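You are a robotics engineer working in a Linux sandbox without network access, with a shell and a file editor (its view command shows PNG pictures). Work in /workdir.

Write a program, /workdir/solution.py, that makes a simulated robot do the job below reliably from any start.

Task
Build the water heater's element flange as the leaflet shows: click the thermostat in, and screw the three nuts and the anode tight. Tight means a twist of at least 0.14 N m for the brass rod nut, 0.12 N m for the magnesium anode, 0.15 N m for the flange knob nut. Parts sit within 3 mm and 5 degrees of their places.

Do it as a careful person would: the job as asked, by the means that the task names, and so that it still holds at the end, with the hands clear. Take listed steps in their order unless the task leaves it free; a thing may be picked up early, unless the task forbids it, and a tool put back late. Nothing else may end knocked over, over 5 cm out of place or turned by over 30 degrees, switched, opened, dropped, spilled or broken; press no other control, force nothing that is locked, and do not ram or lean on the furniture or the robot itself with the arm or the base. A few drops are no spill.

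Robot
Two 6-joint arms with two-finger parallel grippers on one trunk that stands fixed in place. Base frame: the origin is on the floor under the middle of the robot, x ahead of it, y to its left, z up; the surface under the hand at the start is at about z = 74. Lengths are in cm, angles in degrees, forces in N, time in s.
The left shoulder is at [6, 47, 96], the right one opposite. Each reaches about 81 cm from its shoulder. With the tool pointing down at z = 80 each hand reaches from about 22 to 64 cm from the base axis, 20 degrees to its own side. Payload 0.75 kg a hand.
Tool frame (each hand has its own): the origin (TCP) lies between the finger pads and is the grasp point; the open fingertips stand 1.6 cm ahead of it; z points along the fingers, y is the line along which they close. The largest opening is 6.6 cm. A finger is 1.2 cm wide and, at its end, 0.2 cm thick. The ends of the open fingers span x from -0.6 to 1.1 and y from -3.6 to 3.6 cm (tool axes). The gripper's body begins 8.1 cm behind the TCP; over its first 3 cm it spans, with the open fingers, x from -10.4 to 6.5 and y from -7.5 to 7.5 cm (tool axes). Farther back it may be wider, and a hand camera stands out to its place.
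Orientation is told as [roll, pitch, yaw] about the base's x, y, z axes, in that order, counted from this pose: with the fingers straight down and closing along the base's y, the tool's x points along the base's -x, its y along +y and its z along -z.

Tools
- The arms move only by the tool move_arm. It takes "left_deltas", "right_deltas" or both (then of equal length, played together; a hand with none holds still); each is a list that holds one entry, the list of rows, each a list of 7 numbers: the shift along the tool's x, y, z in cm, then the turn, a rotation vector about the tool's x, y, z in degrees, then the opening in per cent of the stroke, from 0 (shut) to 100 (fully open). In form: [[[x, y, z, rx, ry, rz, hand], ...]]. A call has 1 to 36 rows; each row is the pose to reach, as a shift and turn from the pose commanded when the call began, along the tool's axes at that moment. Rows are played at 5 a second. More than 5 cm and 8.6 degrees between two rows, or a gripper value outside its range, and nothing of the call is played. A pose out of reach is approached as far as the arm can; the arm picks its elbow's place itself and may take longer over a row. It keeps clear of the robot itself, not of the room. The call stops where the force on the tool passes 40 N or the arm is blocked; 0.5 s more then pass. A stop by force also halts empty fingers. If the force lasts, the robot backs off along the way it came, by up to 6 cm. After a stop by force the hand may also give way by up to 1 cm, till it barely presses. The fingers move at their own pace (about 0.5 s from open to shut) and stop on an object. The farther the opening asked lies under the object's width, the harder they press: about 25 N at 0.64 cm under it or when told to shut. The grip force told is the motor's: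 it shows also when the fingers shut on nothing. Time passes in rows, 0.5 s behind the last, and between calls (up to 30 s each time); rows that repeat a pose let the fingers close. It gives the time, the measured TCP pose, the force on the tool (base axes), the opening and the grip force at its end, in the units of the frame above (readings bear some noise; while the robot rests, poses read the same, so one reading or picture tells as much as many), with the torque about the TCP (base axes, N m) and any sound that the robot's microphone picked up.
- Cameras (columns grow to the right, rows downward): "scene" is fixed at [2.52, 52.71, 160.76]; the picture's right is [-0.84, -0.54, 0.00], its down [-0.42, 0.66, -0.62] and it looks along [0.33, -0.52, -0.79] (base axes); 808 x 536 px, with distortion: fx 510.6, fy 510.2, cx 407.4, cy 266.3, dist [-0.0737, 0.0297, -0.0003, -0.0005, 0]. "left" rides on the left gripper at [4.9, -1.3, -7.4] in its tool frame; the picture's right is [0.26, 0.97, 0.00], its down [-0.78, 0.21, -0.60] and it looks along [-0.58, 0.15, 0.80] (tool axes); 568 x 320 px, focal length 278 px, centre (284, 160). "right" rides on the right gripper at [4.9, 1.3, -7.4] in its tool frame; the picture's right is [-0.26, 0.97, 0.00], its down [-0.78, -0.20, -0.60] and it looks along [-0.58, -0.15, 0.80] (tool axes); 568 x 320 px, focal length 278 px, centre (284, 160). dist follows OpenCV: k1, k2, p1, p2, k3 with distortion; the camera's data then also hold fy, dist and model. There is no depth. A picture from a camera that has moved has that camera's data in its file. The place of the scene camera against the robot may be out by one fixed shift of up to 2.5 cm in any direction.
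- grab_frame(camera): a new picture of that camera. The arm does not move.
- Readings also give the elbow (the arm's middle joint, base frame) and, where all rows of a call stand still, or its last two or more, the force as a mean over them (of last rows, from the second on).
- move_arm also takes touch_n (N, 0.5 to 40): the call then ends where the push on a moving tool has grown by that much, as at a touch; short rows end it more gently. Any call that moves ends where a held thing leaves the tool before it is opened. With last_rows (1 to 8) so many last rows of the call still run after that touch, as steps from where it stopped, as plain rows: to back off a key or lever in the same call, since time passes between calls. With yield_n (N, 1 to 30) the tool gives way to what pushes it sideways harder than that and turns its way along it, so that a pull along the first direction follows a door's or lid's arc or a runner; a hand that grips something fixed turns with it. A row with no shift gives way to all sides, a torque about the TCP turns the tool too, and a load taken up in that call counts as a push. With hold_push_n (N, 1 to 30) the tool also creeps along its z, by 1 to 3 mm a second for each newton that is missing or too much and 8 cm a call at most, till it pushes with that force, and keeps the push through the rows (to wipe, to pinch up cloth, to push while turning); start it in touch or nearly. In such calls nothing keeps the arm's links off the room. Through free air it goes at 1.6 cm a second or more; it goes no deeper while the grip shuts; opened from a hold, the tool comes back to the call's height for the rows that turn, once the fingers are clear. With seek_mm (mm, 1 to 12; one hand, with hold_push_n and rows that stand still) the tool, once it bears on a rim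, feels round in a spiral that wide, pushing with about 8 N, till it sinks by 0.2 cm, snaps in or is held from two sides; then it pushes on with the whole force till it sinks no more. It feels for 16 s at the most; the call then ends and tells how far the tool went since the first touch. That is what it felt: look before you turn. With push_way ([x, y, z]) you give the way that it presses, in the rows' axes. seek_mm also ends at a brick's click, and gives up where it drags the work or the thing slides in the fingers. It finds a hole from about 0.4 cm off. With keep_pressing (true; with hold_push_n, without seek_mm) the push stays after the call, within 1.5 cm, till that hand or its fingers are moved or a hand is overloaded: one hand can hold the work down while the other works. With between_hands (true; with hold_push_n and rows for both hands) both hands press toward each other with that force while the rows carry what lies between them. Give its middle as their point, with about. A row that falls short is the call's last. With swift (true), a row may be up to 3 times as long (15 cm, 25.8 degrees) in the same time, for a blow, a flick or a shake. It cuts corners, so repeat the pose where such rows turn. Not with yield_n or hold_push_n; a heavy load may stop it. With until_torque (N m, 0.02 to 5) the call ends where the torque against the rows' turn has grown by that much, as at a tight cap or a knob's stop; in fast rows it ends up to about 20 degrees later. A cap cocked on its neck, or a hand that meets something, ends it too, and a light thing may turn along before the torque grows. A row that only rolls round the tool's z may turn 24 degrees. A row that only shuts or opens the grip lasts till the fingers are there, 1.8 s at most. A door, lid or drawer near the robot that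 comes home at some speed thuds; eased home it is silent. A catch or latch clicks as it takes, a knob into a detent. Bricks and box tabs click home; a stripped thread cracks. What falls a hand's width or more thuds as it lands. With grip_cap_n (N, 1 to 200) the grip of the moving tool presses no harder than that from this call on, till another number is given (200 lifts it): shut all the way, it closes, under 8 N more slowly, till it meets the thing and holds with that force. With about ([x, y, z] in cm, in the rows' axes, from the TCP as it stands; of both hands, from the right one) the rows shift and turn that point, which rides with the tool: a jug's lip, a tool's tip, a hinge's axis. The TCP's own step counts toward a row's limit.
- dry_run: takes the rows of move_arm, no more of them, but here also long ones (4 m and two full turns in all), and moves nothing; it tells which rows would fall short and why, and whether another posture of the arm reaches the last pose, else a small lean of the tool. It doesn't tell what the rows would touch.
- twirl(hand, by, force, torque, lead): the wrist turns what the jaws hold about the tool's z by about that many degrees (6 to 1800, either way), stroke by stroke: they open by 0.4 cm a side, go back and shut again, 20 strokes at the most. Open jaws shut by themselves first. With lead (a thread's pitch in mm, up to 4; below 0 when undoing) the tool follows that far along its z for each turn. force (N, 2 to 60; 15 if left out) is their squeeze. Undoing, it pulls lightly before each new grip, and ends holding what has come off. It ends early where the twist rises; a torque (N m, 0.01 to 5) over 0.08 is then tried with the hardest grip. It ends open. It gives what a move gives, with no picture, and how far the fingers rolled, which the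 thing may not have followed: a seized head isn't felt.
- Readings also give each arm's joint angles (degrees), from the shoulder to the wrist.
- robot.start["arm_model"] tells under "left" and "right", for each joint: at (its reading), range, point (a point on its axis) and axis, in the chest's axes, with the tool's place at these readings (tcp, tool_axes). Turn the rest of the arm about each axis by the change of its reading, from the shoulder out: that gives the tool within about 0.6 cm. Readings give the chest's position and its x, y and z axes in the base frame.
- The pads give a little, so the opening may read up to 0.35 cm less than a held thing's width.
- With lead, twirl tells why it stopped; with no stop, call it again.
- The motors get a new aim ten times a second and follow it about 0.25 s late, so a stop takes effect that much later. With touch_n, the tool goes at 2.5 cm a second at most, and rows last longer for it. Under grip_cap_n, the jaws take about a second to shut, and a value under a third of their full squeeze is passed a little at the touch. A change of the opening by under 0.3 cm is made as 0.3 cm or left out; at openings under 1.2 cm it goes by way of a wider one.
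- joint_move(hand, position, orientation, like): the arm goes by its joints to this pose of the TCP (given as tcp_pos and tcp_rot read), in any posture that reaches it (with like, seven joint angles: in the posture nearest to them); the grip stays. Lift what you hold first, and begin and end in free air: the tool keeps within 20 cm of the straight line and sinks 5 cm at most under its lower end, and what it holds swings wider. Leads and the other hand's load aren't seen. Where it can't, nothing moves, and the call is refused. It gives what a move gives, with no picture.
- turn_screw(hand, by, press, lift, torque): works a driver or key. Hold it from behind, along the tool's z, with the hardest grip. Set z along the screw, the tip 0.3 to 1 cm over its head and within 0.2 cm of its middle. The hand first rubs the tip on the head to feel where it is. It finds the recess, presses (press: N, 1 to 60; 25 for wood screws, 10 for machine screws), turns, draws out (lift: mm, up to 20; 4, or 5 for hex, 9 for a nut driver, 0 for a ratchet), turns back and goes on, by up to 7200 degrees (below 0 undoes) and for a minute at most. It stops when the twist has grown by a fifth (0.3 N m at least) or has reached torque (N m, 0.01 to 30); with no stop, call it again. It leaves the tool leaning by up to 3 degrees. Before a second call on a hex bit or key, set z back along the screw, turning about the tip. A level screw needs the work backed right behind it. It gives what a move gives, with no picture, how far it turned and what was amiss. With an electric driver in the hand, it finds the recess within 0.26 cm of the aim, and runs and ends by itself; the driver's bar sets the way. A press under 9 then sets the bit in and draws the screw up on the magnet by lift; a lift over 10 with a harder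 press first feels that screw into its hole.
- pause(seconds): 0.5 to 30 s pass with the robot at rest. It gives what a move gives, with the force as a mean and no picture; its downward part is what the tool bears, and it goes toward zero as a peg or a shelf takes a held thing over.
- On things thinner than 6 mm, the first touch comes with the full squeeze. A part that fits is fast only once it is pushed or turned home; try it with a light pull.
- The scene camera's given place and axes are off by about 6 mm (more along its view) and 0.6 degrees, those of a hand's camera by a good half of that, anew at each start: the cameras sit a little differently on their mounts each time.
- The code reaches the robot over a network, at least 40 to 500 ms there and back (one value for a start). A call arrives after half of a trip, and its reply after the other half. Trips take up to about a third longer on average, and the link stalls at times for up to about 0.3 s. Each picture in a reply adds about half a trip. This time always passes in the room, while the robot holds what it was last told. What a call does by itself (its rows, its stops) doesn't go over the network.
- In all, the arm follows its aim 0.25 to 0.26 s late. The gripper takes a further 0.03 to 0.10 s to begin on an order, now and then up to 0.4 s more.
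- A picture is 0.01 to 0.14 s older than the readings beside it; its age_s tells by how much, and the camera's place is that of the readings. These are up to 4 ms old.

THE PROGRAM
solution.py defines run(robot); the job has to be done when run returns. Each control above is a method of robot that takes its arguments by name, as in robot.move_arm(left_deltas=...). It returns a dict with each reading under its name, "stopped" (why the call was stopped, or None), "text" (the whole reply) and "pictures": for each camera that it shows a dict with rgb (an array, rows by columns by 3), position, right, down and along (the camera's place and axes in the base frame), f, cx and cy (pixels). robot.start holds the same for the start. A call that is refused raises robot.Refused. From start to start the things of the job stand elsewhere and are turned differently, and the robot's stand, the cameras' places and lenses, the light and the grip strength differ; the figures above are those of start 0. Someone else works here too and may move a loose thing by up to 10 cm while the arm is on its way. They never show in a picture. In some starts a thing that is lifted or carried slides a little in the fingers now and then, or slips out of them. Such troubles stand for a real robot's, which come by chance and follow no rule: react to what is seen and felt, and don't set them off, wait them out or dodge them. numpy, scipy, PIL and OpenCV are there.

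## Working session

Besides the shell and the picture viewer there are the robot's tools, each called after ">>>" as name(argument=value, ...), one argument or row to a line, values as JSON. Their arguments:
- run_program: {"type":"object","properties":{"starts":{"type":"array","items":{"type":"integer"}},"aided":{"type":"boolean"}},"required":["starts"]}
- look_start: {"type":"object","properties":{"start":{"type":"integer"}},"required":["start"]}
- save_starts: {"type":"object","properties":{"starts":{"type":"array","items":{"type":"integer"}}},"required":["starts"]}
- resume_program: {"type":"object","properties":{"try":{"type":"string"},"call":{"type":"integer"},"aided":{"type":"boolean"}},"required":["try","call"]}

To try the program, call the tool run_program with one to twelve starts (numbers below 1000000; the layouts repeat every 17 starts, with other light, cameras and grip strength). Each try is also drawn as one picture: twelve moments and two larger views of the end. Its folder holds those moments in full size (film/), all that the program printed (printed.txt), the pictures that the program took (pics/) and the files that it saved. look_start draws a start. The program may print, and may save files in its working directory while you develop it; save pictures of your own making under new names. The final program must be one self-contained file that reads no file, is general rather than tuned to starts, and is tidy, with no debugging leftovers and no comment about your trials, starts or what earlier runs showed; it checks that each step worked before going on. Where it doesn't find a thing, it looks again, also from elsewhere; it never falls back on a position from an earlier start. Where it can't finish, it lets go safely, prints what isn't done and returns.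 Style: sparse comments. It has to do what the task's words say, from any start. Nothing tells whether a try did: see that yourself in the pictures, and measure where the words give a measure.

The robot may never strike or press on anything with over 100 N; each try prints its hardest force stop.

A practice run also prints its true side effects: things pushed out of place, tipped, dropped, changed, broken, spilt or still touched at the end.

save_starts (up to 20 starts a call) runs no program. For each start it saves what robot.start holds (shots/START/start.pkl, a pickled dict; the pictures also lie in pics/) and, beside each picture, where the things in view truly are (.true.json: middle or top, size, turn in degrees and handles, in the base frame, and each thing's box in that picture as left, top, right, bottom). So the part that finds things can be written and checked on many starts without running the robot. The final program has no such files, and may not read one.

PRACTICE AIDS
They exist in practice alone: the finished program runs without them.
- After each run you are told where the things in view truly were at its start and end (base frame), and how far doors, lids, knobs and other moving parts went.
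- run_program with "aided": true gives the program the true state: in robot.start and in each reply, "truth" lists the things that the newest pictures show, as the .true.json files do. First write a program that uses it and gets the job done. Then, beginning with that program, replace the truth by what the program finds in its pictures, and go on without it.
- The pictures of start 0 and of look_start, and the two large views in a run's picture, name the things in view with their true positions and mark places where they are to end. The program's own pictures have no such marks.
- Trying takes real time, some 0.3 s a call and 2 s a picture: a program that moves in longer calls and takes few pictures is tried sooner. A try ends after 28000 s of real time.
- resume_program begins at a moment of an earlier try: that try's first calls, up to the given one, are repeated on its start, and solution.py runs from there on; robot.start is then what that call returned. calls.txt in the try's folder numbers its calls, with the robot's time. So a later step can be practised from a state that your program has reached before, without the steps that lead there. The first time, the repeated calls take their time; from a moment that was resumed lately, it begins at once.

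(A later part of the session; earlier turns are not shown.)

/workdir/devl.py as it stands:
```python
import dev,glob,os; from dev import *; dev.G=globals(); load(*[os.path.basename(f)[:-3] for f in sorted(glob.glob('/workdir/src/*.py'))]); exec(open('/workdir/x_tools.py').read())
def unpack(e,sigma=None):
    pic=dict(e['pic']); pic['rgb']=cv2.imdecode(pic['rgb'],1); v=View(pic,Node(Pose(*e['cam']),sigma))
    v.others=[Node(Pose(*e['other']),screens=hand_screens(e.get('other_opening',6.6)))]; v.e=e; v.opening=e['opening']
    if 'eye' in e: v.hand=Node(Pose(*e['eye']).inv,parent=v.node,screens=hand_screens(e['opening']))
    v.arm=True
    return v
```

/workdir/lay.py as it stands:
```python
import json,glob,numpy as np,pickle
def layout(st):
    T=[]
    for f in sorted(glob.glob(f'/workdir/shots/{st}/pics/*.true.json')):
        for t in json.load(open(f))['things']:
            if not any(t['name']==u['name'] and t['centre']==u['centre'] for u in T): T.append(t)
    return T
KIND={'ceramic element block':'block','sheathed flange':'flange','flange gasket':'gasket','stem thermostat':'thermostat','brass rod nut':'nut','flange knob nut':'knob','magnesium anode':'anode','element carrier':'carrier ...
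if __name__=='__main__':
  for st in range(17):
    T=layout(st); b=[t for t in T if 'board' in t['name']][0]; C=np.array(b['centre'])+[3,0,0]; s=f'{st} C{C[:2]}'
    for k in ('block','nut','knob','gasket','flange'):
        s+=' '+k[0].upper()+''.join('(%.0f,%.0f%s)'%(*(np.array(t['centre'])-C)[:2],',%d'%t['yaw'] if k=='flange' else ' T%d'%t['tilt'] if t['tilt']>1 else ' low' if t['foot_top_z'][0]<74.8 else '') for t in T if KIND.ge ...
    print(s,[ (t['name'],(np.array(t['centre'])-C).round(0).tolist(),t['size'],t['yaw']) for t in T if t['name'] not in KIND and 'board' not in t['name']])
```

```bash
cd /workdir && cat src/45_find*
```

```text
# ---------------------------------------------------------------- finding the parts

# For each kind: its colour, the height and radii of the disc or ring in which that shows, its least contrast,
# and how far from that spot the part may be.
LOOKS = {"flange": ("blue", 0.3, 0, 8.1, 0.45, 1.5), "thermostat": ("red", 1.5, 0, 1.2, 0.3, 0.9),
         "gasket": ("dark", 0.8, 4.7, 5.6, 0.4, 1.0), "block": ("light", 2.5, 0.5, 2.0, 0.85, 0.9),
         "knob": ("red", 1.3, 0, 1.25, 0.33, 0.8), "nut": ("brass", 0.8, 0, 1.2, 0.33, 0.8),
         "anode": ("wood", 1.6, 0, 2.2, 0.3, 2.5)}
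HOLDERS = {"anode": "cup", "thermostat": "tray"}
MESH = 0.4
GRID = np.stack(np.meshgrid(np.arange(-32, 28, MESH), np.arange(-60, 60, MESH), [0.0]), -1)[:, :, 0]
# Views for the right hand, mirrored for the left: the point to look at, heading, tilt and distance.
CARRIER_VIEWS = (((0, 0, 3), 45, 0, 40), ((0, 0, 8), 90, 5, 36), ((-6, 0, 0), 130, -10, 38), ((0, 0, 8), 60, 15, 30),
                 ((0, 0, 5), 5, 20, 30), ((0, 0, 8), 25, 40, 24), ((0, 0, 3), 20, 20, 21))
LOOKOUTS = (((-15, -22, 0), 100, -15, 40), ((0, -26, 0), 20, -12, 40), ((-18, -5, 0), 80, -20, 36), ((10, -12, 0), 45, -5, 36),
            ((-10, -42, 0), 30, -25, 38), ((12, -38, 0), 10, -15, 36))


def ramp(values, zero, one):
    return np.clip((values - zero) / (one - zero), 0, 1)


def ground_at(points):
    return np.where((np.abs(points[..., :2] - BOARD[:2]) < BOARD[2:4]).all(-1), 0.0, TABLE)


def colours(view, seen):
    """How well each pixel has each of the parts' colours, judged against the board's."""
    logs = np.log(cv2.GaussianBlur(view.rgb.astype(np.float32), (0, 0), 0.6) + 8)
    board = view.sample(view.project(GRID), logs)[seen & (ground_at(GRID) == 0)]
    r, light, b = np.moveaxis(logs - np.median(board, 0), -1, 0)
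    red, blue = r - light, b - light
    return {"red": ramp(red, 0.28, 0.45) * ramp(blue, -0.45, -0.3), "brass": ramp(blue, -0.3, -0.45) * ramp(red, 0.55, 0.4),
            "blue": ramp(blue - red, 0.35, 0.5), "dark": ramp(light, -0.45, -0.7) * ramp(red, 0.3, 0.15),
            "wood": ramp(red - blue, 0.1, 0.22) * ramp(light, -0.05, -0.3) * ramp(red - blue, 0.75, 0.55),
            "table": ramp(red - blue, 0.1, 0.22), "light": np.clip(light, -0.3, 0.6) * 3 + np.clip(blue - red, -0.3, 0.2) * 2}


def contrast(view, colour, level, seen, inside, around):
    """For each place on the grid, how much more of the colour there is inside a stencil than around it."""
    plan = view.sample(view.project(GRID + (ground_at(GRID) + level)[..., None] * UP), colour) * seen
    means, covers = [], []
    for stencil in (inside, around):
        weights = (stencil / stencil.sum()).astype(np.float32)
        covers.append(cv2.filter2D(seen.astype(np.float32), -1, weights))
        means.append(cv2.filter2D(plan, -1, weights) / np.maximum(covers[-1], 0.3))
    return (means[0] - means[1]) * (np.minimum(*covers) > 0.5)


def stencil_grid(reach):
    steps = np.arange(-int(reach / MESH), int(reach / MESH) + 1) * MESH
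    return np.meshgrid(steps, steps)


def spots(view, colour, seen, level, r0, r1, least):
    """Places where a disc or ring of the colour stands out, the plainest first."""
    r = np.hypot(*stencil_grid(r1 + 1.7))
    score = contrast(view, colour, level, seen, (r >= r0) & (r <= r1), (r < r0 - 0.5) | (np.abs(r - r1 - 1.1) < 0.6))
    score = cv2.GaussianBlur(score.astype(np.float32), (0, 0), 0.5)
    peaks = (score > least) & (score == cv2.dilate(score, np.ones((int(2 * r1 / MESH) | 1,) * 2)))
    return GRID[peaks][np.argsort(-score[peaks])][:10]


def resting(part, place, R):
    """The pose in which the part rests on the board or the table with its middle over a place."""
    pose = Pose(place - R @ [0, 0, part.height / 2], R)
    skin = pose(part.skin)
    return pose.shifted((ground_at(skin) - skin[:, 2]).max() * UP)


def attitudes(part, place):
    """Poses in which the part may be found: upright, leaning off the board's edge, or fallen over."""
    yaws = {"flange": range(0, 360, 15), "thermostat": part.pose.yaw + np.arange(-75, 91, 15)}.get(part.kind, [0])
    turns, beyond = [rot_z(yaw) for yaw in yaws], np.abs(place[:2] - BOARD[:2]) - BOARD[2:4]
    if part.kind in ("block", "gasket") and abs(beyond.max()) < part.radius:
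        outward = np.sign(place - [*BOARD[:2], 0]) * np.eye(3)[beyond.argmax()]
        turns += [turn(np.cross(UP, outward) * lean) for lean in vec(0.6, 1, 1.4) * np.degrees(-0.8 * TABLE / part.radius)]
    if part.kind in ("block", "knob", "nut"):
        turns += [rot_z(yaw) @ rot_y(90) for yaw in range(0, 180 if part.kind == "block" else 360, 15)]
        turns += [rot_y(180)] * (part.kind != "block")
    return [resting(part, place, R) for R in turns]


def locate(cell, part, views, poses, spread):
    """Puts the part at the best of these poses, each shifted by up to spread; gives the share of its edges found."""
    view, things, eye, starts, ends = views[0], cell.with_riders(part), views[0].node.pose.p, [], []
    for pose in poses:
        part.put(pose)
        edges, middle = Edges(view, things, cell.besides(things), 5.0), part.middle
        distance = np.linalg.norm(middle - eye)
        shift, _, score = edges.best_shift(max(3, spread * view.focal[0] / distance))
        ray = view.ray(view.project(middle) + shift)
        distance = (middle - eye)[2] / ray[2] if ray[2] < -0.45 else distance
        starts.append((score + 0.1 * (pose.lean < 2), pose.shifted(eye + distance * ray - middle)))
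    for _, pose in sorted(starts, key=lambda start: -start[0])[:6]:
        part.put(pose)
        sigma = [0.3, 0.3, 0.25, 4, 4, 1] if 2 < pose.lean < 60 else [0.3, 0.3, 0.12, 0.5, 0.5, 7]
        hits, share = cell.fit(part, views, sigma, (5, 3, 2, 2))
        ends.append((share * hits / (hits + 4), part.pose))
    share, pose = max(ends, key=lambda end: end[0] + 0.04 * (end[1].lean < 2))
    part.put(pose)
    return share


def open_ground(cell, view):
    screens = view.screens + [cell.platform] + [part for part in cell.parts if part.seated]
    seen = view.sees((GRID + UP).reshape(-1, 3), screens).reshape(GRID.shape[:2])
    seen &= unit(view.node.pose.p - GRID)[..., 2] > 0.42
    return seen if (seen & (ground_at(GRID) == 0)).sum() > 150 else None


def in_view(cell, view, part, border=4):
    screens = view.screens + [cell.platform] + cell.besides(cell.with_riders(part))
    return view.sees(part.pose(part.skin), screens, border).mean()


def bound_leaflet(cell, view, table):
    """Narrows the span in which the leaflet may stand, as far as bare table shows beside it."""
    for y in (*range(-32, -12), *range(13, 33)):
        points = vec(*itertools.product((20.5, 24), (y - 1, y, y + 1), [2]))
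        if view.sees(points, view.screens + cell.parts).all() and view.sample(view.project(points), table).min() > 0.5:
            low, high = cell.leaflet_span
            cell.leaflet_span = [max(low, y - 2), high] if y < 0 else [low, min(high, y + 2)]
    cell.furnish()


def take_stock(cell, view):
    """Enters the loose parts that a view shows, in place of what was noted there before; gives those parts."""
    seen, shown = open_ground(cell, view), []
    if seen is None:
        return shown
    maps, rank, eye = colours(view, seen), list(LOOKS).index, view.node.pose.p
    bound_leaflet(cell, view, maps["table"])
    for kind, (colour, *disc, spread) in LOOKS.items():
        for place in spots(view, maps[colour], seen, *disc):
            part, before = Part(kind, Pose(place)), cell.parts
            twins = [other for other in cell.loose(kind) if np.linalg.norm((other.middle - place)[:2]) < part.radius + spread]
            rivals = twins + [other for other in before if other.kind not in HOLDERS.values() and part.clashes(other)]
            if any(other in shown or other not in cell.loose() or rank(other.kind) < rank(kind) for other in rivals):
                continue
            cell.parts = cell.besides([thing for other in rivals for thing in cell.with_riders(other)]) + [part]
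            if kind in HOLDERS and not any(other.kind == HOLDERS[kind] for other in cell.parts):
                cell.parts.append(Part(HOLDERS[kind], Pose(), part))
            part.put(twins[0].pose if twins else part.pose)
            part.trust = locate(cell, part, [view], attitudes(part, place) + [twin.pose for twin in twins], spread)
            part.distance, whole = np.linalg.norm(part.middle - eye), in_view(cell, view, part)
            if part.trust < {"anode": 0.62, "flange": 0.55, "thermostat": 0.53}.get(kind, 0.47) or whole < (0.35 if twins else 0.6):
                cell.parts = before
            elif twins and np.linalg.norm(twins[0].middle - part.middle) < 1.5 and (whole < 0.6 or twins[0].distance < part.distance - 8):
                cell.parts = before
                shown.append(twins[0])
            else:
                shown.append(part)
    for part in cell.loose():
        pose, near = part.pose, np.linalg.norm(part.middle - eye) < min(45, eye[2] / 0.45)
        if part not in shown and near and in_view(cell, view, part, 25) > 0.9:
            if locate(cell, part, [view], [pose], 1.5) < 0.35:
                cell.parts = cell.besides(cell.with_riders(part))
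            part.put(pose)
    return shown


def find_carrier(cell, view):
    """The carrier's pose as a view shows it, or None."""
    cell.parts, best = [], (0, None)
    seen, (x, y) = open_ground(cell, view), stencil_grid(13)
    if seen is not None:
        maps, r = colours(view, seen), np.hypot(x - ROD[0], y - ROD[1])
        pedestal = np.clip(contrast(view, maps["light"], PEDESTAL_TOP, seen, r < 2.2, np.abs(r - 4) < 0.6), 0, 1)
        for yaw in range(-20, 21, 5):
            u, v, _ = np.moveaxis(np.stack([x, y, 0 * x], -1) @ rot_z(yaw), -1, 0)
            beyond = np.maximum(np.abs(u) - 6, np.abs(v) - 9)
            score = pedestal * contrast(view, maps["dark"], 0.6, seen, (beyond < 0) & (r > 3), np.abs(beyond - 1.2) < 0.8)
            if score.max() > best[0]:
                best = (score.max(), Pose(GRID.reshape(-1, 3)[score.argmax()], rot_z(yaw)))
    carrier = Part("carrier", Pose())
    found = best[0] > 0.2 and locate(cell, carrier, [view], [best[1]], 1.0) > 0.45
    cell.parts = [cell.carrier]
    return Pose(carrier.pose.p * [1, 1, 0], rot_z(carrier.pose.yaw)) if found else None


def tour(cell, views):
    """Takes each hand's camera to those of the views that it can reach."""
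    for arm in cell.arms:
        for point, heading, tilt, distance in views:
            q = arm.solve(cell.view_pose(arm, vec(1, arm.sign, 1) * point, arm.sign * heading, tilt, distance))
            if arm.slack(q) > 3 and cell.gaps(arm, [q]).min() > 2:
                cell.travel(arm, q, grip=FULL_OPENING)
                yield cell.snap(arm)
        cell.travel(arm, REST)


def overview(cell):
    for arm in cell.arms:
        cell.travel(arm, REST)
    picture = cell.robot.grab_frame(camera="scene")["pictures"]["scene"]
    view = View(picture, Node(cell.origin.inv @ camera_pose(picture)))
    view.screens = [cell.hand_node(arm) for arm in cell.arms]
    return view


def check_camera(cell, arm):
    """Fits the hand's camera to the fingers, against one background after another."""
    pictures = [cell.robot.start["pictures"][arm.side]]
    for swing in (0, 15, -15, 30, 7):
        cell.travel(arm, REST + [swing, 0, 0, 0, 0, 0], grip=FULL_OPENING)
        pictures.append(cell.robot.grab_frame(camera=arm.side)["pictures"][arm.side])
        if fit_mount(arm, pictures[-2:]):
            return
    shift = 18 * cell.arms.index(arm) + np.arange(12, 15)
    cell.doubt[shift, shift] = vec(0.3, 0.3, 0.6) ** 2


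def survey(cell):
    """Finds the carrier, sets the arms' models right on it and notes where the parts are."""
    for arm in cell.arms:
        arm.glide(arm.tool.shifted(UP * max(0.1, 30 - arm.tool.p[2])))
        check_camera(cell, arm)
    cell.calibrate(cell.errors)
    for view in itertools.chain([overview(cell)], tour(cell, [((x, -4, 0), 45, -10, 46) for x in (0, -8)])):
        pose = find_carrier(cell, view)
        if pose:
            break
    else:
        raise Trouble("the carrier was not found")
    view.node.local = pose.inv @ view.node.pose
    cell.set_origin(cell.origin @ pose)
    if not view.arm:
        take_stock(cell, view)
    locks = []
    for view in tour(cell, CARRIER_VIEWS):
        if cell.learn_from(view, 12 if view.arm in locks else 60):
            locks.append(view.arm)
            take_stock(cell, view)
    if min(map(locks.count, cell.arms)) < 2:
        raise Trouble("the hand cameras do not make out the carrier")


def search(cell, kind):
    """Looks for a part from above, then from one lookout after another."""
    take_stock(cell, overview(cell))
    views = tour(cell, LOOKOUTS)
    while not cell.loose(kind):
        view = next(views, None)
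        if view is None:
            raise Trouble(f"no {kind} was found")
        cell.learn_from(view)
        take_stock(cell, view)


def inspect(cell, kind, goal):
    """Looks closely at the loose part of a kind that lies best, and again from aside if it does not plainly stand."""
    poses, missed = [], []
    for aside in (0, 45, -45, 0, 25, -25, 0):
        if not cell.loose(kind):
            search(cell, kind)
        part = min(cell.loose(kind), key=lambda p: np.linalg.norm(p.middle - goal.p) + 40 * cell.mishaps_near(p))
        arm, place = cell.arms[int(part.middle[1] < 0)], part.middle
        heading, distance = bearing(place - arm.stand.p) + aside, 16 + 1.6 * max(part.radius, part.height / 2)
        cell.travel(arm, cell.find_view(arm, part, part.pose, place, heading, -8, distance), grip=FULL_OPENING)
        part.distance = np.inf
        view = cell.look(arm)
        found = [p for p in take_stock(cell, view) if p.kind == kind and np.linalg.norm(p.middle - place) < 3]
        raw(cell, view, kind, found)
        if not found:
            if part in missed:
                cell.parts = cell.besides(cell.with_riders(part))
            missed.append(part)
            continue
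        pose, axis = found[0].pose, 0 if kind == "flange" else 2
        if kind != "flange" and pose.lean < 3 or any(pose.R[:, axis] @ other.R[:, axis] > 0.98 for other in poses):
            return found[0]
        poses.append(pose)
    raise Trouble(f"no {kind} was made out")
```

```bash
cd /workdir && sed -n 1,290p src/60_steps*
```

```text
# ---------------------------------------------------------------- handling parts

FLANGE_WEIGHT, FLANGE_BALANCE = 6.5, vec(0, 0.35, 3)


def at_height(pose, z):
    return pose.shifted((z - pose.p[2]) * UP)


def track(cell, part, views):
    """Follows the held part, which may have slid in the fingers; gives the share of its edges found."""
    start, tool, ends = part.pose, part.parent.tool, []
    sway, near = {"flange": 3, "gasket": 3, "anode": 1}.get(part.kind, 0.3), [start]
    if part.kind == "flange":
        near += [start @ Pose().turned(yaw * UP, np.r_[ROD, 0]) for yaw in (-12, -6, 6, 12)]
    if part.kind == "anode":
        near += [start @ Pose(z * UP) for z in (-0.4, -0.2, 0.2, 0.4)]
    slid = [start.turned(tool.R[:, 1] * angle, tool(PAD)).shifted(tool.R @ [x, 0, z])
            for angle in (0, 10, -10) for x, z in ((0, 0), (0.6, 0), (-0.6, 0), (0, 0.6), (0, -0.6))]
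    for poses, tilt, handicap in ((near, sway, 0), (slid, 5, 0.08)):
        if not ends or max(end[0] for end in ends) < 0.6:
            for pose in poses:
                part.put(pose, part.parent)
                ends.append((cell.fit(part, views, [0.2, 0.2, 0.25, tilt, tilt, 2.5])[1] - handicap, part.pose))
    share, pose = max(ends, key=lambda end: end[0])
    part.put(pose, part.parent)
    return share


def recheck(cell, plan, tag="check"):
    share = track(cell, plan.part, [cell.look(arm) for arm in cell.arms])
    note(tag, share, plan.part, plan.goal.step_to(plan.part.pose))
    if share < 0.3 or not plan.grip.holds(plan.arm):
        raise Trouble(f"the {plan.part.kind} does not sit right in the fingers")


def sight(cell, part, arm):
    """A last look at a loose part before the hand goes to it."""
    noted = part.pose
    share = locate(cell, part, [cell.look(arm)], [noted], 0.8)
    note("pre", share, part)
    if share < 0.35:
        part.put(noted)
        raise Trouble(f"the {part.kind} is not where it was")


def pick(cell, plan):
    """Takes a part from where it lies, or out of the other hand."""
    arm, part, grip, giver = plan.arm, plan.part, plan.grip, plan.part.parent
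    note("plan", part.kind, round(plan.score, 2), plan.arm.side, plan.grip.heading, plan.grip.tilt, plan.goal.yaw + plan.grip.heading, plan.goal.p)
    if arm.held:
        raise Trouble(f"the {arm.side} hand is not free")
    cell.mishaps.append(part.middle)
    cell.travel(arm, arm.solve(backed(part.pose @ grip.pose)), grip=grip.opening)
    if giver:
        recheck(cell, giver.plan)
    else:
        sight(cell, part, arm)
    pose = part.pose @ grip.pose
    arm.glide(pose.shifted(0.9 * UP), pace=1.2)
    arm.come_down(pose)
    arm.squeeze(0)
    note("shut", arm.opening, pose.step_to(arm.tool))
    if not grip.holds(arm):
        arm.squeeze(grip.opening)
        raise Trouble(f"the grip missed the {part.kind}")
    for holder in cell.with_riders(part)[1:]:
        seat(holder, holder.pose)
    part.put(part.pose.shifted(pose.R[:, 1] * (pose.R[:, 1] @ (arm.tool.p - pose.p))), arm)
    arm.held, arm.plan, arm.load = part, plan, FLANGE_WEIGHT * (part.kind == "flange")
    if giver:
        giver.held = None
        withdraw(giver, giver.plan.grip.opening)
    else:
        arm.glide(arm.tool.shifted(plan.start.rise * UP), pace=0.8, free=False)
    if arm.load:
        axis, pivot = arm.tool.R[:, 1], arm.tool(PAD)
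        hang = part.pose(FLANGE_BALANCE) - pivot
        part.put(part.pose.turned(axis * np.degrees(np.arctan2(np.cross(UP, hang) @ axis, -hang[2])), pivot), arm)
    note("held", track(cell, part, [cell.look(arm)]), part)
    cell.mishaps.pop()


def let_go(cell, arm, pose):
    """Notes that the held part has come to rest at a pose, in its holder if that is there."""
    part, arm.held, arm.load = arm.held, None, 0.0
    part.put(pose)
    part.distance = np.inf
    for holder in cell.parts:
        if holder.kind == HOLDERS.get(part.kind) and np.linalg.norm(holder.pose.p - pose.p) < 1.5:
            holder.put(holder.pose, part)
            holder.seated = False


def withdraw(arm, opening):
    arm.relax()
    arm.squeeze(opening)
    arm.glide(backed(arm.tool), pace=0.8, free=False)


def release(cell, plan, pose):
    let_go(cell, plan.arm, pose)
    persist(cell, lambda: withdraw(plan.arm, plan.grip.opening), 2)


def set_down(cell, plan, goal):
    arm, part = plan.arm, plan.part
    if part.kind == "anode":
        plan.goal = goal
        thread_on(cell, plan, CUP_TOP - 1, 0.3, below=-3, distance=32, sway=0.4)
        lower(plan, 0)
    else:
        cell.travel(arm, arm.solve(goal.shifted(plan.start.rise * UP) @ plan.grip.pose))
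        note("carried", track(cell, part, [cell.look(arm)]), part)
        arm.glide(goal.shifted(0.9 * UP) @ part.local.inv, pace=1.2)
        arm.come_down(goal.shifted(-0.15 * UP) @ part.local.inv)
    release(cell, plan, goal)


def reach_behind_anode(cell, kind, goal, entry):
    """Has the left hand hold the anode while a part that it is in the way of is moved into the open."""
    left, right = cell.arms
    meeting = Pose(cell.origin.inv([32, 0, BOARD_HEIGHT + 8]), rot_z(50))

    def pass_on(cell, plan):
        if plan.arm is right:
            cell.travel(right, right.solve(plan.goal @ plan.grip.pose))
            aside = copy.copy(plan)
            aside.arm, aside.grip = left, Grip(plan.grip.heading - 90, 65, 9.5 * UP, plan.grip.width, 0)
            pick(cell, aside)
        cell.travel(left, REST)

    def move_part():
        if not right.held:
            part = inspect(cell, kind, goal)
            move = stopover(cell, Access(cell, part, part.pose), Access(cell, part, goal, entry + 3.2 - goal.p[2]), 0.1)
            if not move:
                raise Trouble(f"no grip for the {kind}")
            pick(cell, move)
        set_down(cell, right.plan, right.plan.goal)

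    def put_back(cell, plan):
        if plan.arm is left:
            cell.travel(left, left.solve(taking.goal @ plan.grip.pose))
            pick(cell, taking)
        set_down(cell, right.plan, right.plan.start.pose)

    install(cell, "anode", meeting, meeting.p[2], pass_on)
    taking = right.plan
    try:
        persist(cell, move_part, 4)
    finally:
        install(cell, "anode", meeting, CUP_TOP, put_back)


def fetch(cell, kind, goal, entry):
    """Takes a part in a grip that serves at its goal, setting it down on the way if none does."""
    for stopovers in range(4):
        part = inspect(cell, kind, goal)
        note("seen", part.trust, part, part.pose.p)
        start, end = Access(cell, part, part.pose), Access(cell, part, goal, entry + 3.2 - goal.p[2])
        plan = Plan(start, end, 0.1)
        if plan.score < 0.4 and stopovers < 2 and kind != "anode":
            move = stopover(cell, start, end, plan.score + 0.15 * bool(plan.arm))
            if move:
                pick(cell, move)
                set_down(cell, move, move.goal)
                continue
            if not plan.arm and any(np.linalg.norm(anode.pose.p - part.middle) < 10 for anode in cell.loose("anode")):
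                reach_behind_anode(cell, kind, goal, entry)
                continue
        if not plan.arm:
            cell.mishaps.append(part.middle)
            break
        pick(cell, plan)
        return plan
    raise Trouble(f"no grip for the {kind}")


def watch(cell, arm, path, part, pose, below, distance):
    """Takes an arm to the start of a path, and the other hand's camera to see the part from the side."""
    watcher = cell.other(arm)
    cell.make_way(arm, path)
    cell.travel(arm, path[0])
    heading = bearing(arm.tool.R[:, 2]) + watcher.sign * 90
    cell.travel(watcher, cell.find_view(watcher, part, pose, pose.p - below * UP, heading, 25, distance, path), grip=FULL_OPENING)


def bring_over(cell, plan, above, below, distance):
    path = [plan.arm.solve(pose @ plan.grip.pose) for pose in (above.shifted(2.5 * UP), plan.goal, plan.goal.toward(above, 0.5))]
    watch(cell, plan.arm, path, plan.part, above, below, distance)


def line_up(cell, plan, above, tolerance=0.1, sway=1.0):
    """Brings the held part to a pose, as both cameras see it."""
    arm, part = plan.arm, plan.part
    mouth = np.r_[ROD, 0] * bool(arm.load)
    recheck(cell, plan, "over")
    for attempt in range(4):
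        # The flange swings about the line between the pads, which no turn of the hand can mend.
        swing = arm.tool.R[:, 1] * (above.step_to(part.pose)[3:] @ arm.tool.R[:, 1]) * bool(arm.load)
        arm.settle(above.turned(swing, above(mouth)) @ part.local.inv, 0.7 * tolerance, part.local(mouth), sway)
        recheck(cell, plan, "align")
        miss, skew = (part.pose(mouth) - above(mouth))[:2], above.step_to(part.pose)[3:] - swing
        if np.linalg.norm(miss) < tolerance * (1 + attempt / 2) and np.abs(skew).max() < 1.5:
            break


def let_down(plan, z, aside=(0, 0, 0)):
    """Sinks the held part to a height by a pure shift; gives how far above it the part stays."""
    way = (z - plan.part.pose.p[2]) * UP + aside
    plan.arm.slide(*np.linspace(0 * way, way, int(abs(way[2]) / 0.35) + 2)[1:])
    return plan.part.pose.p[2] - z


def thread_on(cell, plan, entry, depth, below=-0.8, distance=15, sway=1.0):
    """Lowers the part onto the rod, stud or hole that it meets at the height entry."""
    arm, part, above = plan.arm, plan.part, at_height(plan.goal, entry + 0.7)
    bring_over(cell, plan, above, below, distance)
    for aside in ((0, 0), (0, 0), (0.13, 0), (-0.07, 0.12), (-0.07, -0.12), (0, 0)):
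        line_up(cell, plan, above.shifted([*aside, 0]), sway=sway)
        let_down(plan, entry - 0.7)
        note("plain", plan.goal.step_to(part.pose), state(arm))
        if part.kind != "block":
            arm.bear_down(3)
        recheck(cell, plan)
        if part.pose.p[2] < entry - depth and np.linalg.norm((part.pose.p - plan.goal.p)[:2]) < 0.5:
            return
        arm.glide(above.shifted(UP) @ part.local.inv, pace=0.6, free=False)
    raise Trouble(f"the {part.kind} does not go on")


def lower(plan, z, yaw=0.0):
    """Runs the held part along its guide to a height; gives how far above it the part stays."""
    arm, part = plan.arm, plan.part
    goal = plan.goal.turned(yaw * UP, np.r_[ROD, 0])
    heights = np.linspace(part.pose.p[2], z, int(abs(part.pose.p[2] - z) / 0.7) + 2)[1:]
    arm.play([arm.solve(at_height(goal, h) @ part.local.inv) for h in heights], pace=1, free=False)
    note("lower", z, yaw, plan.goal.step_to(part.pose), state(arm))
    return part.pose.p[2] - z


def seat(part, pose):
    part.put(pose)
    part.seated = True


def confirm(cell, plan, goal):
    """Checks that the part has come to rest at its goal; one that has caught on the way is taken again."""
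    part, watcher = plan.part, cell.other(plan.arm)
    for aside in (None, 30, -30):
        if aside:
            cell.travel(watcher, cell.find_view(watcher, part, goal, goal.p, watcher.sign * 50 + aside, 10, 28))
        views, ends = [cell.look(arm) for arm in cell.arms], []
        for rise in (0, 0.5, 1, 1.6):
            part.put(goal.shifted(rise * UP))
            hits, share = cell.fit(part, views, [0.15, 0.15, 0.3, 1 + 3 * rise, 1 + 3 * rise, 2])
            ends.append((share * hits / (hits + 4) - 0.08 * bool(rise), part.pose))
        share, pose = max(ends, key=lambda end: end[0])
        part.put(pose)
        note("placed", share, part, goal.step_to(part.pose))
        if share > 0.42 and np.linalg.norm(pose.p - goal.p) < 0.4 and pose.lean < 3.5:
            return
    if share > 0.4:
        pick(cell, plan)
    raise Trouble(f"the {part.kind} is not in its place")


def click_thermostat(cell, plan):
    arm = plan.arm
    arm.heard = ""
    thread_on(cell, plan, SOCKET_TOP, 0.15)
    for force in (10, 15, 20, 25, 30):
        with contextlib.suppress(Trouble):
            arm.bear_down(force)
        note("click", force, plan.goal.step_to(plan.part.pose), arm.heard, state(arm))
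        if "snap" in arm.heard:
            release(cell, plan, plan.goal)
            return seat(plan.part, plan.goal)
    raise Trouble("the thermostat did not click")


def stack_block(cell, plan):
    thread_on(cell, plan, ROD_TOP, 0.3)
    if lower(plan, plan.goal.p[2] - 0.3) > 0.5:
        plan.arm.bear_down(4)
    release(cell, plan, plan.goal)
    confirm(cell, plan, plan.goal)
```

```bash
cd /workdir && sed -n 290,600p src/60_steps*; cat x_tools.py x_full.py off.py
```

```text
    confirm(cell, plan, plan.goal)
    seat(plan.part, plan.goal)


def fit_flange(cell, plan):
    arm, part, axis = plan.arm, plan.part, np.r_[ROD, 0]
    bring_over(cell, plan, at_height(plan.goal, 18.8), 2, 28)
    line_up(cell, plan, at_height(plan.goal, 18.8), 0.15)
    plumb = (axis - part.pose(axis + 13.6 * UP)) * [1, 1, 0]
    let_down(plan, 16.0)
    let_down(plan, 14.4, plumb)
    # It has to pass the top block, the thermostat's stem, the studs and their shoulders in turn.
    for z in (14.2, 11.7, 6.3, 4.1, 3.0):
        recheck(cell, plan, "stage")
        for k, yaw in enumerate((0, 2.5, -2.5, 0, 5, -5, 0)):
            if lower(plan, z, yaw) < 0.75:
                break
            if k % 3 == 2:
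                lower(plan, part.pose.p[2] + 1.5)
                recheck(cell, plan, "again")
        else:
            raise Trouble("the flange does not go down")
    release(cell, plan, plan.goal)
    confirm(cell, plan, plan.goal)
    seat(part, Pose([*part.pose.p[:2], SHOULDER_TOP], rot_z(part.pose.yaw)))
    part.datum = True


def fit_gasket(cell, plan):
    arm, part = plan.arm, plan.part
    wide, goal = plan.goal.shifted([-0.34, -0.2, 0]), at_height(plan.goal, GASKET_SEAT)
    bring_over(cell, plan, at_height(wide, 20), 5, 28)
    line_up(cell, plan, at_height(wide, 20), 0.25)
    arm.glide(at_height(wide, 7) @ part.local.inv, pace=1.2, free=False)
    line_up(cell, plan, at_height(goal, 5.4), 0.1, 0.2)
    let_down(plan, 4.2)
    recheck(cell, plan)
    release(cell, plan, goal)
    confirm(cell, plan, goal)
    seat(part, goal)


# ---------------------------------------------------------------- turning parts on their threads

# For each kind: the heights where it meets its thread, is caught by it and is home, the pitch, and the force
# to rub it round with. The anode stands too tall for that.
THREADS = {"nut": (ROD_TOP, 17.17, 16.6, 0.1, 3.2), "knob": (5.3, 4.57, 3.81, 0.125, 3.0), "anode": (5.95, 5.53, 5.03, 0.125, 0)}
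SNUG, TIGHT = 0.2, 0.35  # N m


class Strokes:
    """The arm and grips with the longest free swing round a part on its thread."""

    def __init__(self, cell, part):
        self.cell, self.part, self.axis, self.bias, best = cell, part, part.pose.p[:2], np.zeros(3), 0
        self.caught, self.home, self.pitch, self.force = THREADS[part.kind][1:]
        most = 8 if self.force else 11
        for arm, family in itertools.product(cell.arms, grips(part.kind)):
            run = []
            for grip in family if family[0].tilt < 60 else []:
                poses = [Pose([*self.axis, z]) @ grip.pose for z in (self.home, self.caught)]
                room = roominess(cell, arm, part, poses, grip.opening)
                run = (run + [room])[-most:] if room > 0.35 else []
                if len(run) > 2 and sum(run) - 8 * grip.cost > best:
                    best, self.arm, self.grip, self.swing = sum(run) - 8 * grip.cost, arm, grip, 10 * (len(run) - 1)
        if not best:
            raise Trouble(f"no room to turn the {part.kind}")
        self.at = self.swing / 2

    def pose(self, turned):
        return Pose(self.part.pose.p, rot_z(-turned)) @ self.grip.pose

    def path(self, start, end, step=7.5):
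        angles = np.linspace(start, end, int(np.ceil(abs(end - start) / step)) + 1)
        return [self.arm.solve(self.pose(a).shifted(self.bias)) for a in angles]

    def swing_to(self, turned):
        self.arm.play(self.path(self.at, turned), pace=3.6, grip=self.grip.opening)
        self.at = turned

    def begin(self):
        arm, part, pose = self.arm, self.part, self.pose(self.at)
        watch(self.cell, arm, [arm.solve(backed(pose))] + self.path(0, self.swing, 20), part, part.pose, part.pose.p[2] / 3, 24)
        arm.squeeze(self.grip.opening)
        self.measure()
        pose = self.pose(self.at)
        arm.glide(pose.shifted(0.6 * UP), pace=1.2)
        arm.glide(pose, pace=0.4)

    def measure(self):
        """Looks where the part stands now; the carrier may have crept."""
        cell, part, ends = self.cell, self.part, []
        cell.loosen(0.1)
        views = [cell.look(cell.other(self.arm)), cell.look(self.arm)]
        for axis, z in itertools.product((self.axis, part.pose.p[:2]), np.linspace(self.home, self.caught, 4)):
            part.put(Pose([*axis, z]))
            ends.append((cell.fit(part, views, [0.15, 0.15, 0.3, 0.3, 0.3, 0.1])[1], *part.pose.p))
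        part.trust, *seen = max(ends)
        part.put(Pose(seen)); cell.fit(part, views, [0.01]*6, (2,))
        note("turns", part.trust, part, part.pose.p, *[v.score[:2] for v in views], self.bias, cell.errors[36:])
        if part.trust < 0.3 or np.linalg.norm(seen[:2] - self.axis) > 0.8 or seen[2] > self.caught + 0.4:
            part.put(Pose([*self.axis, self.caught]))
            part.trust = 0.0
            raise Trouble(f"the {part.kind} does not show on its thread")
        part.put(Pose(seen))

    def turns_left(self):
        """Sets the hand right on the part, and tells from its height how many turns it has to go."""
        if self.at != self.swing / 2:
            self.swing_to(self.swing / 2)
        self.bias += 0.7 * (self.pose(self.at).p - self.arm.tool.p)
        self.measure()
        return (self.part.pose.p[2] - self.home) / self.pitch

    def rub(self, turns):
        """Spins the loose part by drawing each finger along it in turn."""
        arm = self.arm
        self.part.put(at_height(self.part.pose, max(self.home, self.part.pose.p[2] - turns * self.pitch / 2)))
        pose = self.pose(self.at).shifted(self.bias)
        ahead = unit(pose.R[:, 2] * [1, 1, 0])
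        left = np.cross(UP, ahead)
        loop = [(-1, -1), (0, -1), (1, -1), (1, 0), (1, 1), (0, 1), (-1, 1), (-1, 0)]
        path = [arm.strained(arm.solve(pose.shifted((1.2 * a + 0.35) * ahead + 0.25 * b * left)), self.force * b * left)
                for a, b in loop]
        arm.play(path * round(3.5 * turns) + [arm.solve(pose)], pace=1.5, grip=self.grip.width + 0.5, free=False)
        self.cell.loosen(0.2)

    def twist(self, torque):
        """One stroke with the hardest grip; tells whether the twist rose to the torque."""
        arm = self.arm
        self.swing_to(0)
        arm.squeeze(0)
        if not self.grip.holds(arm):
            raise Trouble(f"the grip missed the {self.part.kind}")
        try:
            arm.play(self.path(0, self.swing, 5), pace=4, free=False, until_torque=torque)
        except Trouble:
            if "torque grew" not in arm.reply["stopped"]:
                raise
        stopped, self.at = bool(arm.reply["stopped"]), wrap(self.grip.heading - bearing(arm.tool.R[:, 2]))
        note("twist", torque, self.at, self.pose(self.at).step_to(arm.tool)[:3], state(arm), stopped, arm.heard[-30:])
        if stopped:
            arm.relax()
        arm.squeeze(self.grip.opening)
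        return stopped


def screw_home(cell, part):
    strokes = Strokes(cell, part)
    note("strokes", strokes.arm.side, strokes.grip.heading, strokes.swing, strokes.grip.tilt)
    strokes.begin()
    turns, idle = strokes.turns_left(), 0
    while strokes.force and turns > 0.6 and idle < 2:
        strokes.rub(min(turns + 0.3, 3))
        before, turns = turns, strokes.turns_left()
        idle += before - turns < 0.4
    for count in range(1, int((max(turns, 0) + 2.5) * 360 / strokes.swing)):
        # On a tight part the fingers may slip short of the higher torque; then the lower one has to be met again.
        tight = strokes.twist(SNUG) and (strokes.twist(TIGHT) or strokes.twist(SNUG))
        if tight or count % 3 == 0:
            turns = strokes.turns_left()
        if tight and turns < 2:
            return strokes.arm.glide(backed(strokes.arm.tool), pace=0.8)
    raise Trouble(f"the {part.kind} does not get tight")


def start_thread(cell, plan):
    entry, caught = THREADS[plan.part.kind][:2]
    options = {"below": -4, "distance": 22, "sway": 0.4} if plan.part.kind == "anode" else {}
    thread_on(cell, plan, entry, entry - caught - 0.26, **options)
    release(cell, plan, plan.goal)
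    seat(plan.part, Pose(plan.goal.p))


# ---------------------------------------------------------------- the job

def recover(cell, keep):
    """Gets both hands clear after a mishap; a part still held is kept, or put back where it came from."""
    for arm in cell.arms:
        plan, part = arm.plan, arm.held
        if part:
            arm.relax()
            if not plan.grip.holds(arm):
                let_go(cell, arm, resting(part, part.middle, rot_z(part.pose.yaw)))
        if arm.held:
            clear = plan.entry + 1.5 if np.linalg.norm((part.pose.p - plan.goal.p)[:2]) < 3 else plan.start.rise
            arm.glide(arm.tool.shifted(max(0.1, clear - part.pose.p[2]) * UP), pace=0.8, free=False)
            if not keep and part.kind not in HOLDERS:
                set_down(cell, plan, plan.start.pose)
        elif cell.gaps(arm, [arm.q]).min() < 1.5:
            withdraw(arm, max(arm.grip, arm.opening + 1))


def persist(cell, action, attempts=6):
    for attempt in range(1, attempts + 1):
        try:
            return action()
        except Trouble as trouble:
            print(f"Attempt {attempt}: {trouble}")
            note("TROUBLE", str(trouble)); snapshot(cell)
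            for _ in range(3):
                try:
                    recover(cell, keep=attempt % 2)
                    break
                except Trouble as trouble:
                    print(f"While backing off: {trouble}")
    raise Trouble("too many mishaps")


def install(cell, kind, goal, entry, mount):
    """Fetches a part and mounts it at its goal, where it meets the work at the height entry."""
    def attempt():
        plan = next((arm.plan for arm in cell.arms if arm.held and arm.held.kind == kind), None) or fetch(cell, kind, goal, entry)
        plan.entry = entry
        mount(cell, plan)
        return plan.part

    return persist(cell, attempt)


def screw_on(cell, kind, axis):
    entry, caught = THREADS[kind][:2]
    for _ in range(2):
        part = install(cell, kind, Pose([*axis, caught], rot_z(90)), entry, start_thread)
        try:
            return persist(cell, lambda: screw_home(cell, part), 3)
        except Trouble:
            if part.trust:
                raise
            cell.parts.remove(part)
    raise Trouble(f"the {kind} does not stay on its thread")


def on_flange(cell, point):
    return next(part for part in cell.parts if part.kind == "flange" and part.seated).pose([*point, 0])[:2]


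def leaflet(cell):
    """The steps of the job, each with what it is to bring about."""
    blocks = [Pose([*ROD, PEDESTAL_TOP + level * BLOCK_HEIGHT]) for level in range(5)]
    return [("finding the carrier", lambda: persist(cell, lambda: survey(cell), 2)),
            ("thermostat", lambda: install(cell, "thermostat", Pose([*SOCKET, 1.0]), SOCKET_TOP, click_thermostat)),
            *[(f"block {n}", functools.partial(install, cell, "block", goal, ROD_TOP, stack_block)) for n, goal in enumerate(blocks, 1)],
            ("rod nut", lambda: screw_on(cell, "nut", ROD)),
            ("flange", lambda: install(cell, "flange", Pose([0, 0, SHOULDER_TOP]), 18.1, fit_flange)),
            ("gasket", lambda: install(cell, "gasket", Pose([*on_flange(cell, (0, 0)), 4.45]), 19.1, fit_gasket)),
            *[(f"knob nut {n}", functools.partial(screw_on, cell, "knob", stud)) for n, stud in enumerate(STUDS, 1)],
            ("anode", lambda: screw_on(cell, "anode", on_flange(cell, BOSS)))]


def stand_clear(cell, arm):
    if arm.held:
        set_down(cell, arm.plan, arm.plan.start.pose)
    cell.travel(arm, REST)


def run(robot):
    cell = Cell(robot)
    steps = leaflet(cell)
    try:
        while steps:
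            steps[0][1]()
            steps.pop(0)
    except Trouble as trouble:
        print(f"Giving up: {trouble}")
    for arm in cell.arms:
        with contextlib.suppress(Trouble):
            persist(cell, lambda: stand_clear(cell, arm), 3)
    print("Not done: " + ", ".join(name for name, _ in steps) if steps else "The element flange is built.")


import pickle,time
np.set_printoptions(precision=2,suppress=True,linewidth=220)
KIND={'ceramic element block':'block','sheathed flange':'flange','flange gasket':'gasket','stem thermostat':'thermostat','brass rod nut':'nut','flange knob nut':'knob','magnesium anode':'anode','element carrier':'carrier'}
LIMIT=2000
class Spy:
    # records truth and pictures
    def __init__(s,robot): s.r=robot; s.start=robot.start; s.Refused=robot.Refused; s.truth=robot.start.get('truth',[]); s.n=0; s.t=0; s.last=None; s.log=[]
    def __getattr__(s,k):
        f=getattr(s.r,k)
        def g(**kw):
            if s.t>LIMIT: raise TimeoutError('sim limit')
            r=f(**kw); s.n+=1; s.last=r; s.t=r.get('t',s.t)
            s.log.append((s.n,k,kw,{a:b for a,b in r.items() if a not in ('pictures',)}))
            if k=='grab_frame': s.pic=r['pictures'][kw['camera']]; s.truth=r.get('truth',[])
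            return r
        return g
def all_truth(robot):
    T=[]
    for t in robot.start['truth']+robot.grab_frame(camera='scene')['truth']:
        if not any(t['name']==u['name'] and np.linalg.norm(np.array(t['centre'])-u['centre'])<1 for u in T): T.append(t)
    return T
def truth_parts(cell,T):
    b=[t for t in T if 'board' in t['name']][0]; C=vec(b['centre'][0]+3,b['centre'][1],74.9); cell.C=C; cell.set_origin(Pose(C))
    for t in T:
        k=KIND.get(t['name'])
        if k and k!='carrier':
            p=Part(k,Pose()); p.put(Pose(vec(*t['centre'])-C-[0,0,p.height/2],rot_z(t['yaw']+90))); cell.parts.append(p)
            if k in ('thermostat','anode'): cell.parts.append(Part('tray' if k=='thermostat' else 'cup',Pose(p.pose.p*[1,1,0])))
def pack(view,robot,**k):
    pic=dict(robot.pic); pic['rgb']=cv2.imencode('.png',pic['rgb'])[1]
    return dict(side=view.arm.side,q=view.q,opening=view.opening,pic=pic,cam=(view.node.pose.p,view.node.pose.R),truth=robot.truth,other=(view.screens[1].pose.p,view.screens[1].pose.R),eye=(view.arm.eye.p,view.arm.eye.R),**k)
RAW=[]
def raw(cell,view,kind,found):
    RAW.append(pack(view,G['robot'],kind=kind,t=G['robot'].t,parts=[(p.kind,p.pose.p,p.pose.R,p.seated) for p in cell.parts],found=[(p.pose.p,p.pose.R,p.trust) for p in found]))
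    pickle.dump(RAW,open('raw.pkl','wb'))
    if found: cell.fit(found[0],[view],[0.01]*6,(2,))
    note('inspect',kind,view.arm.side,*[x for p in found for x in (p.trust,p,p.pose.p)])
def snapshot(cell):
    r=G['robot']; im=r.grab_frame(camera='scene')['pictures']['scene']['rgb']; cv2.imwrite('o%03d_trouble.jpg'%len(SHOTS),im[:,:,::-1]); SHOTS.append('trouble')
def tr(robot,cell,part):
    c=[t for t in robot.truth if KIND.get(t['name'])==part.kind]
    for t in robot.truth:
        if 'carrier' in t['name']: cell.C=vec(*t['centre'][:2],74.9)
    if not c: return 'unseen'
    for t in robot.truth:
        if 'carrier' in t['name']: cell.Cyaw=t['yaw']+90
    O=Pose(cell.C,rot_z(getattr(cell,'Cyaw',0))).inv
    t=min(c,key=lambda t:np.linalg.norm(O(t['centre'])-part.middle))
    return 'err %s yaw %.1f/%s lean %.1f/%s'%(part.middle-O(t['centre']),part.pose.yaw,t['yaw']+90,part.pose.lean,t['tilt'])
SHOTS=[]
def keep(cell,tag):
    for e in refine.found:
        im=cv2.resize(e.view.rgb[:,:,::-1],None,fx=2,fy=2,interpolation=cv2.INTER_CUBIC)
        for u,o,s in zip(e.pixels,e.offset,e.strength):
            q=(u+0.5)*2-0.5; cv2.circle(im,(int(q[0]*16),int(q[1]*16)),14,(0,255,0) if abs(o)<1.1 and s>0.3 else (255,0,255),-1,cv2.LINE_AA,4)
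        im=np.ascontiguousarray(im[::-1,::-1]); cv2.putText(im,tag,(260,24),0,0.8,(0,255,255),2); cv2.imwrite('o%03d_%s.jpg'%(len(SHOTS),tag),im); SHOTS.append(tag)
def state(arm): return '%s F%s M%s'%(arm.opening,arm.reply[arm.side+'_ft_force'],arm.reply[arm.side+'_moment'])

import io,base64,traceback
def checkpoint(robot,name,*objs):
    class P(pickle.Pickler):
        def persistent_id(s,o):
            if o is robot: return 'robot'
            if isinstance(o,type) and o.__module__==__name__: return o.__name__
            if isinstance(o,dict) and 'pictures' in o and 'text' in o: return 'reply'
    for o in objs:
        for a in getattr(o,'arms',[]): a.plan=None
    with open('ck_%s.pkl'%name,'wb') as f: P(f).dump((robot.n,objs))
    print('CHECKPOINT',name,'call',robot.n)
def restore(robot):
    class U(pickle.Unpickler):
        def persistent_load(s,k): return robot if k=='robot' else robot.start if k=='reply' else globals()[k]
    robot.n,objs=U(io.BytesIO(base64.b64decode(STATE))).load()
    G.update(robot=robot,cell=objs[0])
    for p in objs[0].parts:
        f=Part(p.kind,Pose()); p.solids,p.screens,p.bulk,p.height,p.radius,p.skin=f.solids,f.screens,f.bulk,f.height,f.radius,f.skin
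    return objs
real_run=run
_print=print
def print(*a): _print(*a,file=NOTES,flush=True)
NOTES=open('notes.txt','w') if __name__!='devl' else None
def run(robot):
    robot=Spy(robot)
    try: main(robot)
    except Exception: print(traceback.format_exc()[-1500:]); _print('CRASH')
    _print('sim',robot.t,'calls',robot.n)
    pickle.dump(robot.log,open('log.pkl','wb'))
def said(arm): return ' | '.join(l for l in arm.reply['text'].split('\n') if l.strip() and 'joints allow' not in l and not l.startswith(('left_','right_','chest','t:')))[:400]
def kind(cell,k): return [p for p in cell.parts if p.kind==k]

def truth_of(robot,cell,part):
    c=[t for t in robot.truth if KIND.get(t['name'])==part.kind]
    if not c: return 'unseen'
    t=min(c,key=lambda t:np.linalg.norm(vec(*t['centre'])-cell.C-part.middle))
    return 'T %s yaw %s tilt %s'%(vec(*t['centre'])-cell.C-[0,0,part.height/2],t['yaw'],t['tilt'])

G={}
def note(tag,*a):
    robot,cell=G['robot'],G['cell']; out=[]
    for v in a:
        if isinstance(v,Part):
            out.append(tr(robot,cell,v)); keep(cell,tag)
        elif isinstance(v,tuple): out.append('(%s)'%' '.join('%.2f'%x for x in v))
        elif isinstance(v,float): out.append('%.2f'%v)
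        else: out.append(str(v))
    print('%4d #%d/%d %s'%(robot.t,robot.n,len(SHOTS),tag),*out)

SIG=[[45.9, 28.6], [61.0, 3.4], [55.0, 35.7], [40.2, 6.9], [60.4, 15.9], [35.4, 44.7], [39.1, 31.6], [59.5, 24.1], [36.6, 4.3], [51.8, 36.8], [49.8, 22.2], [31.0, 24.5], [32.6, 35.5], [38.4, 39.8], [29.8, 5.2], [39.7, 0.1], [40.8, 14.4]]
def layout_no(cell):
    p=(kind(cell,'nut')[0].middle+cell.C)[:2]; return int(np.linalg.norm(np.array(SIG)-p,axis=1).argmin())

SIG=[[45.9, 28.6], [61.0, 3.4], [55.0, 35.7], [40.2, 6.9], [60.4, 15.9], [35.4, 44.7], [39.1, 31.6], [59.5, 24.1], [36.6, 4.3], [51.8, 36.8], [49.8, 22.2], [31.0, 24.5], [32.6, 35.5], [38.4, 39.8], [29.8, 5.2], [39.7, 0.1], [40.8, 14.4]]
def begin(robot):
    cell=Cell(robot); G.update(robot=robot,cell=cell); T=all_truth(robot); cell.C=vec(48,0,74.9); n=-1
    for t in T:
        if 'board' in t['name']: cell.C=vec(t['centre'][0]+3,t['centre'][1],74.9)
        if 'brass' in t['name']: n=int(np.linalg.norm(np.array(SIG)-t['centre'][:2],axis=1).argmin())
    print('layout',n); return cell,n
def perform(cell,names):
    steps=dict(leaflet(cell))
    for name in names or list(steps):
        print('=====',name,G['robot'].t); steps[name]()
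        if name.startswith('finding'): print(' '.join('%s%d(%.0f,%.0f)'%(p.kind[0],100*p.trust,*p.middle[:2]) for p in cell.loose()))
        checkpoint(G['robot'],name.replace(' ','_'),cell)
    for arm in cell.arms: cell.travel(arm,REST)

def main(robot):
    cell,n=begin(robot); perform(cell,[])
from devl import *
import lay,sys,time
class Fake:
    class Refused(Exception): pass
    def __init__(s,st): s.start=pickle.load(open(f'/workdir/shots/{st}/start.pkl','rb')); s.t=0; s.truth=[]
def cell_of(st):
    r=Fake(st); cell=Cell(r); truth_parts(cell,lay.layout(st))
    for a in cell.arms: a.aim=a.q=REST
    return cell
def why(cell,arm,part,tool,opening):
    q=arm.solve(tool); hand=hand_balls(opening,arm.sign); balls=cell.arm_balls(arm,q,hand); out=[]
    for name,g in [('room',bulk_gap(cell.room,balls))]+[(p.kind,p.gap(balls)) for p in cell.parts if p is not part]:
        if g.min()<1.2: k=g.argmin(); out.append((name,round(g.min(),2),hand[k,:3].round(1).tolist() if k<len(hand) else 'arm'))
    return q.round(0),round(arm.slack(q)),out
```

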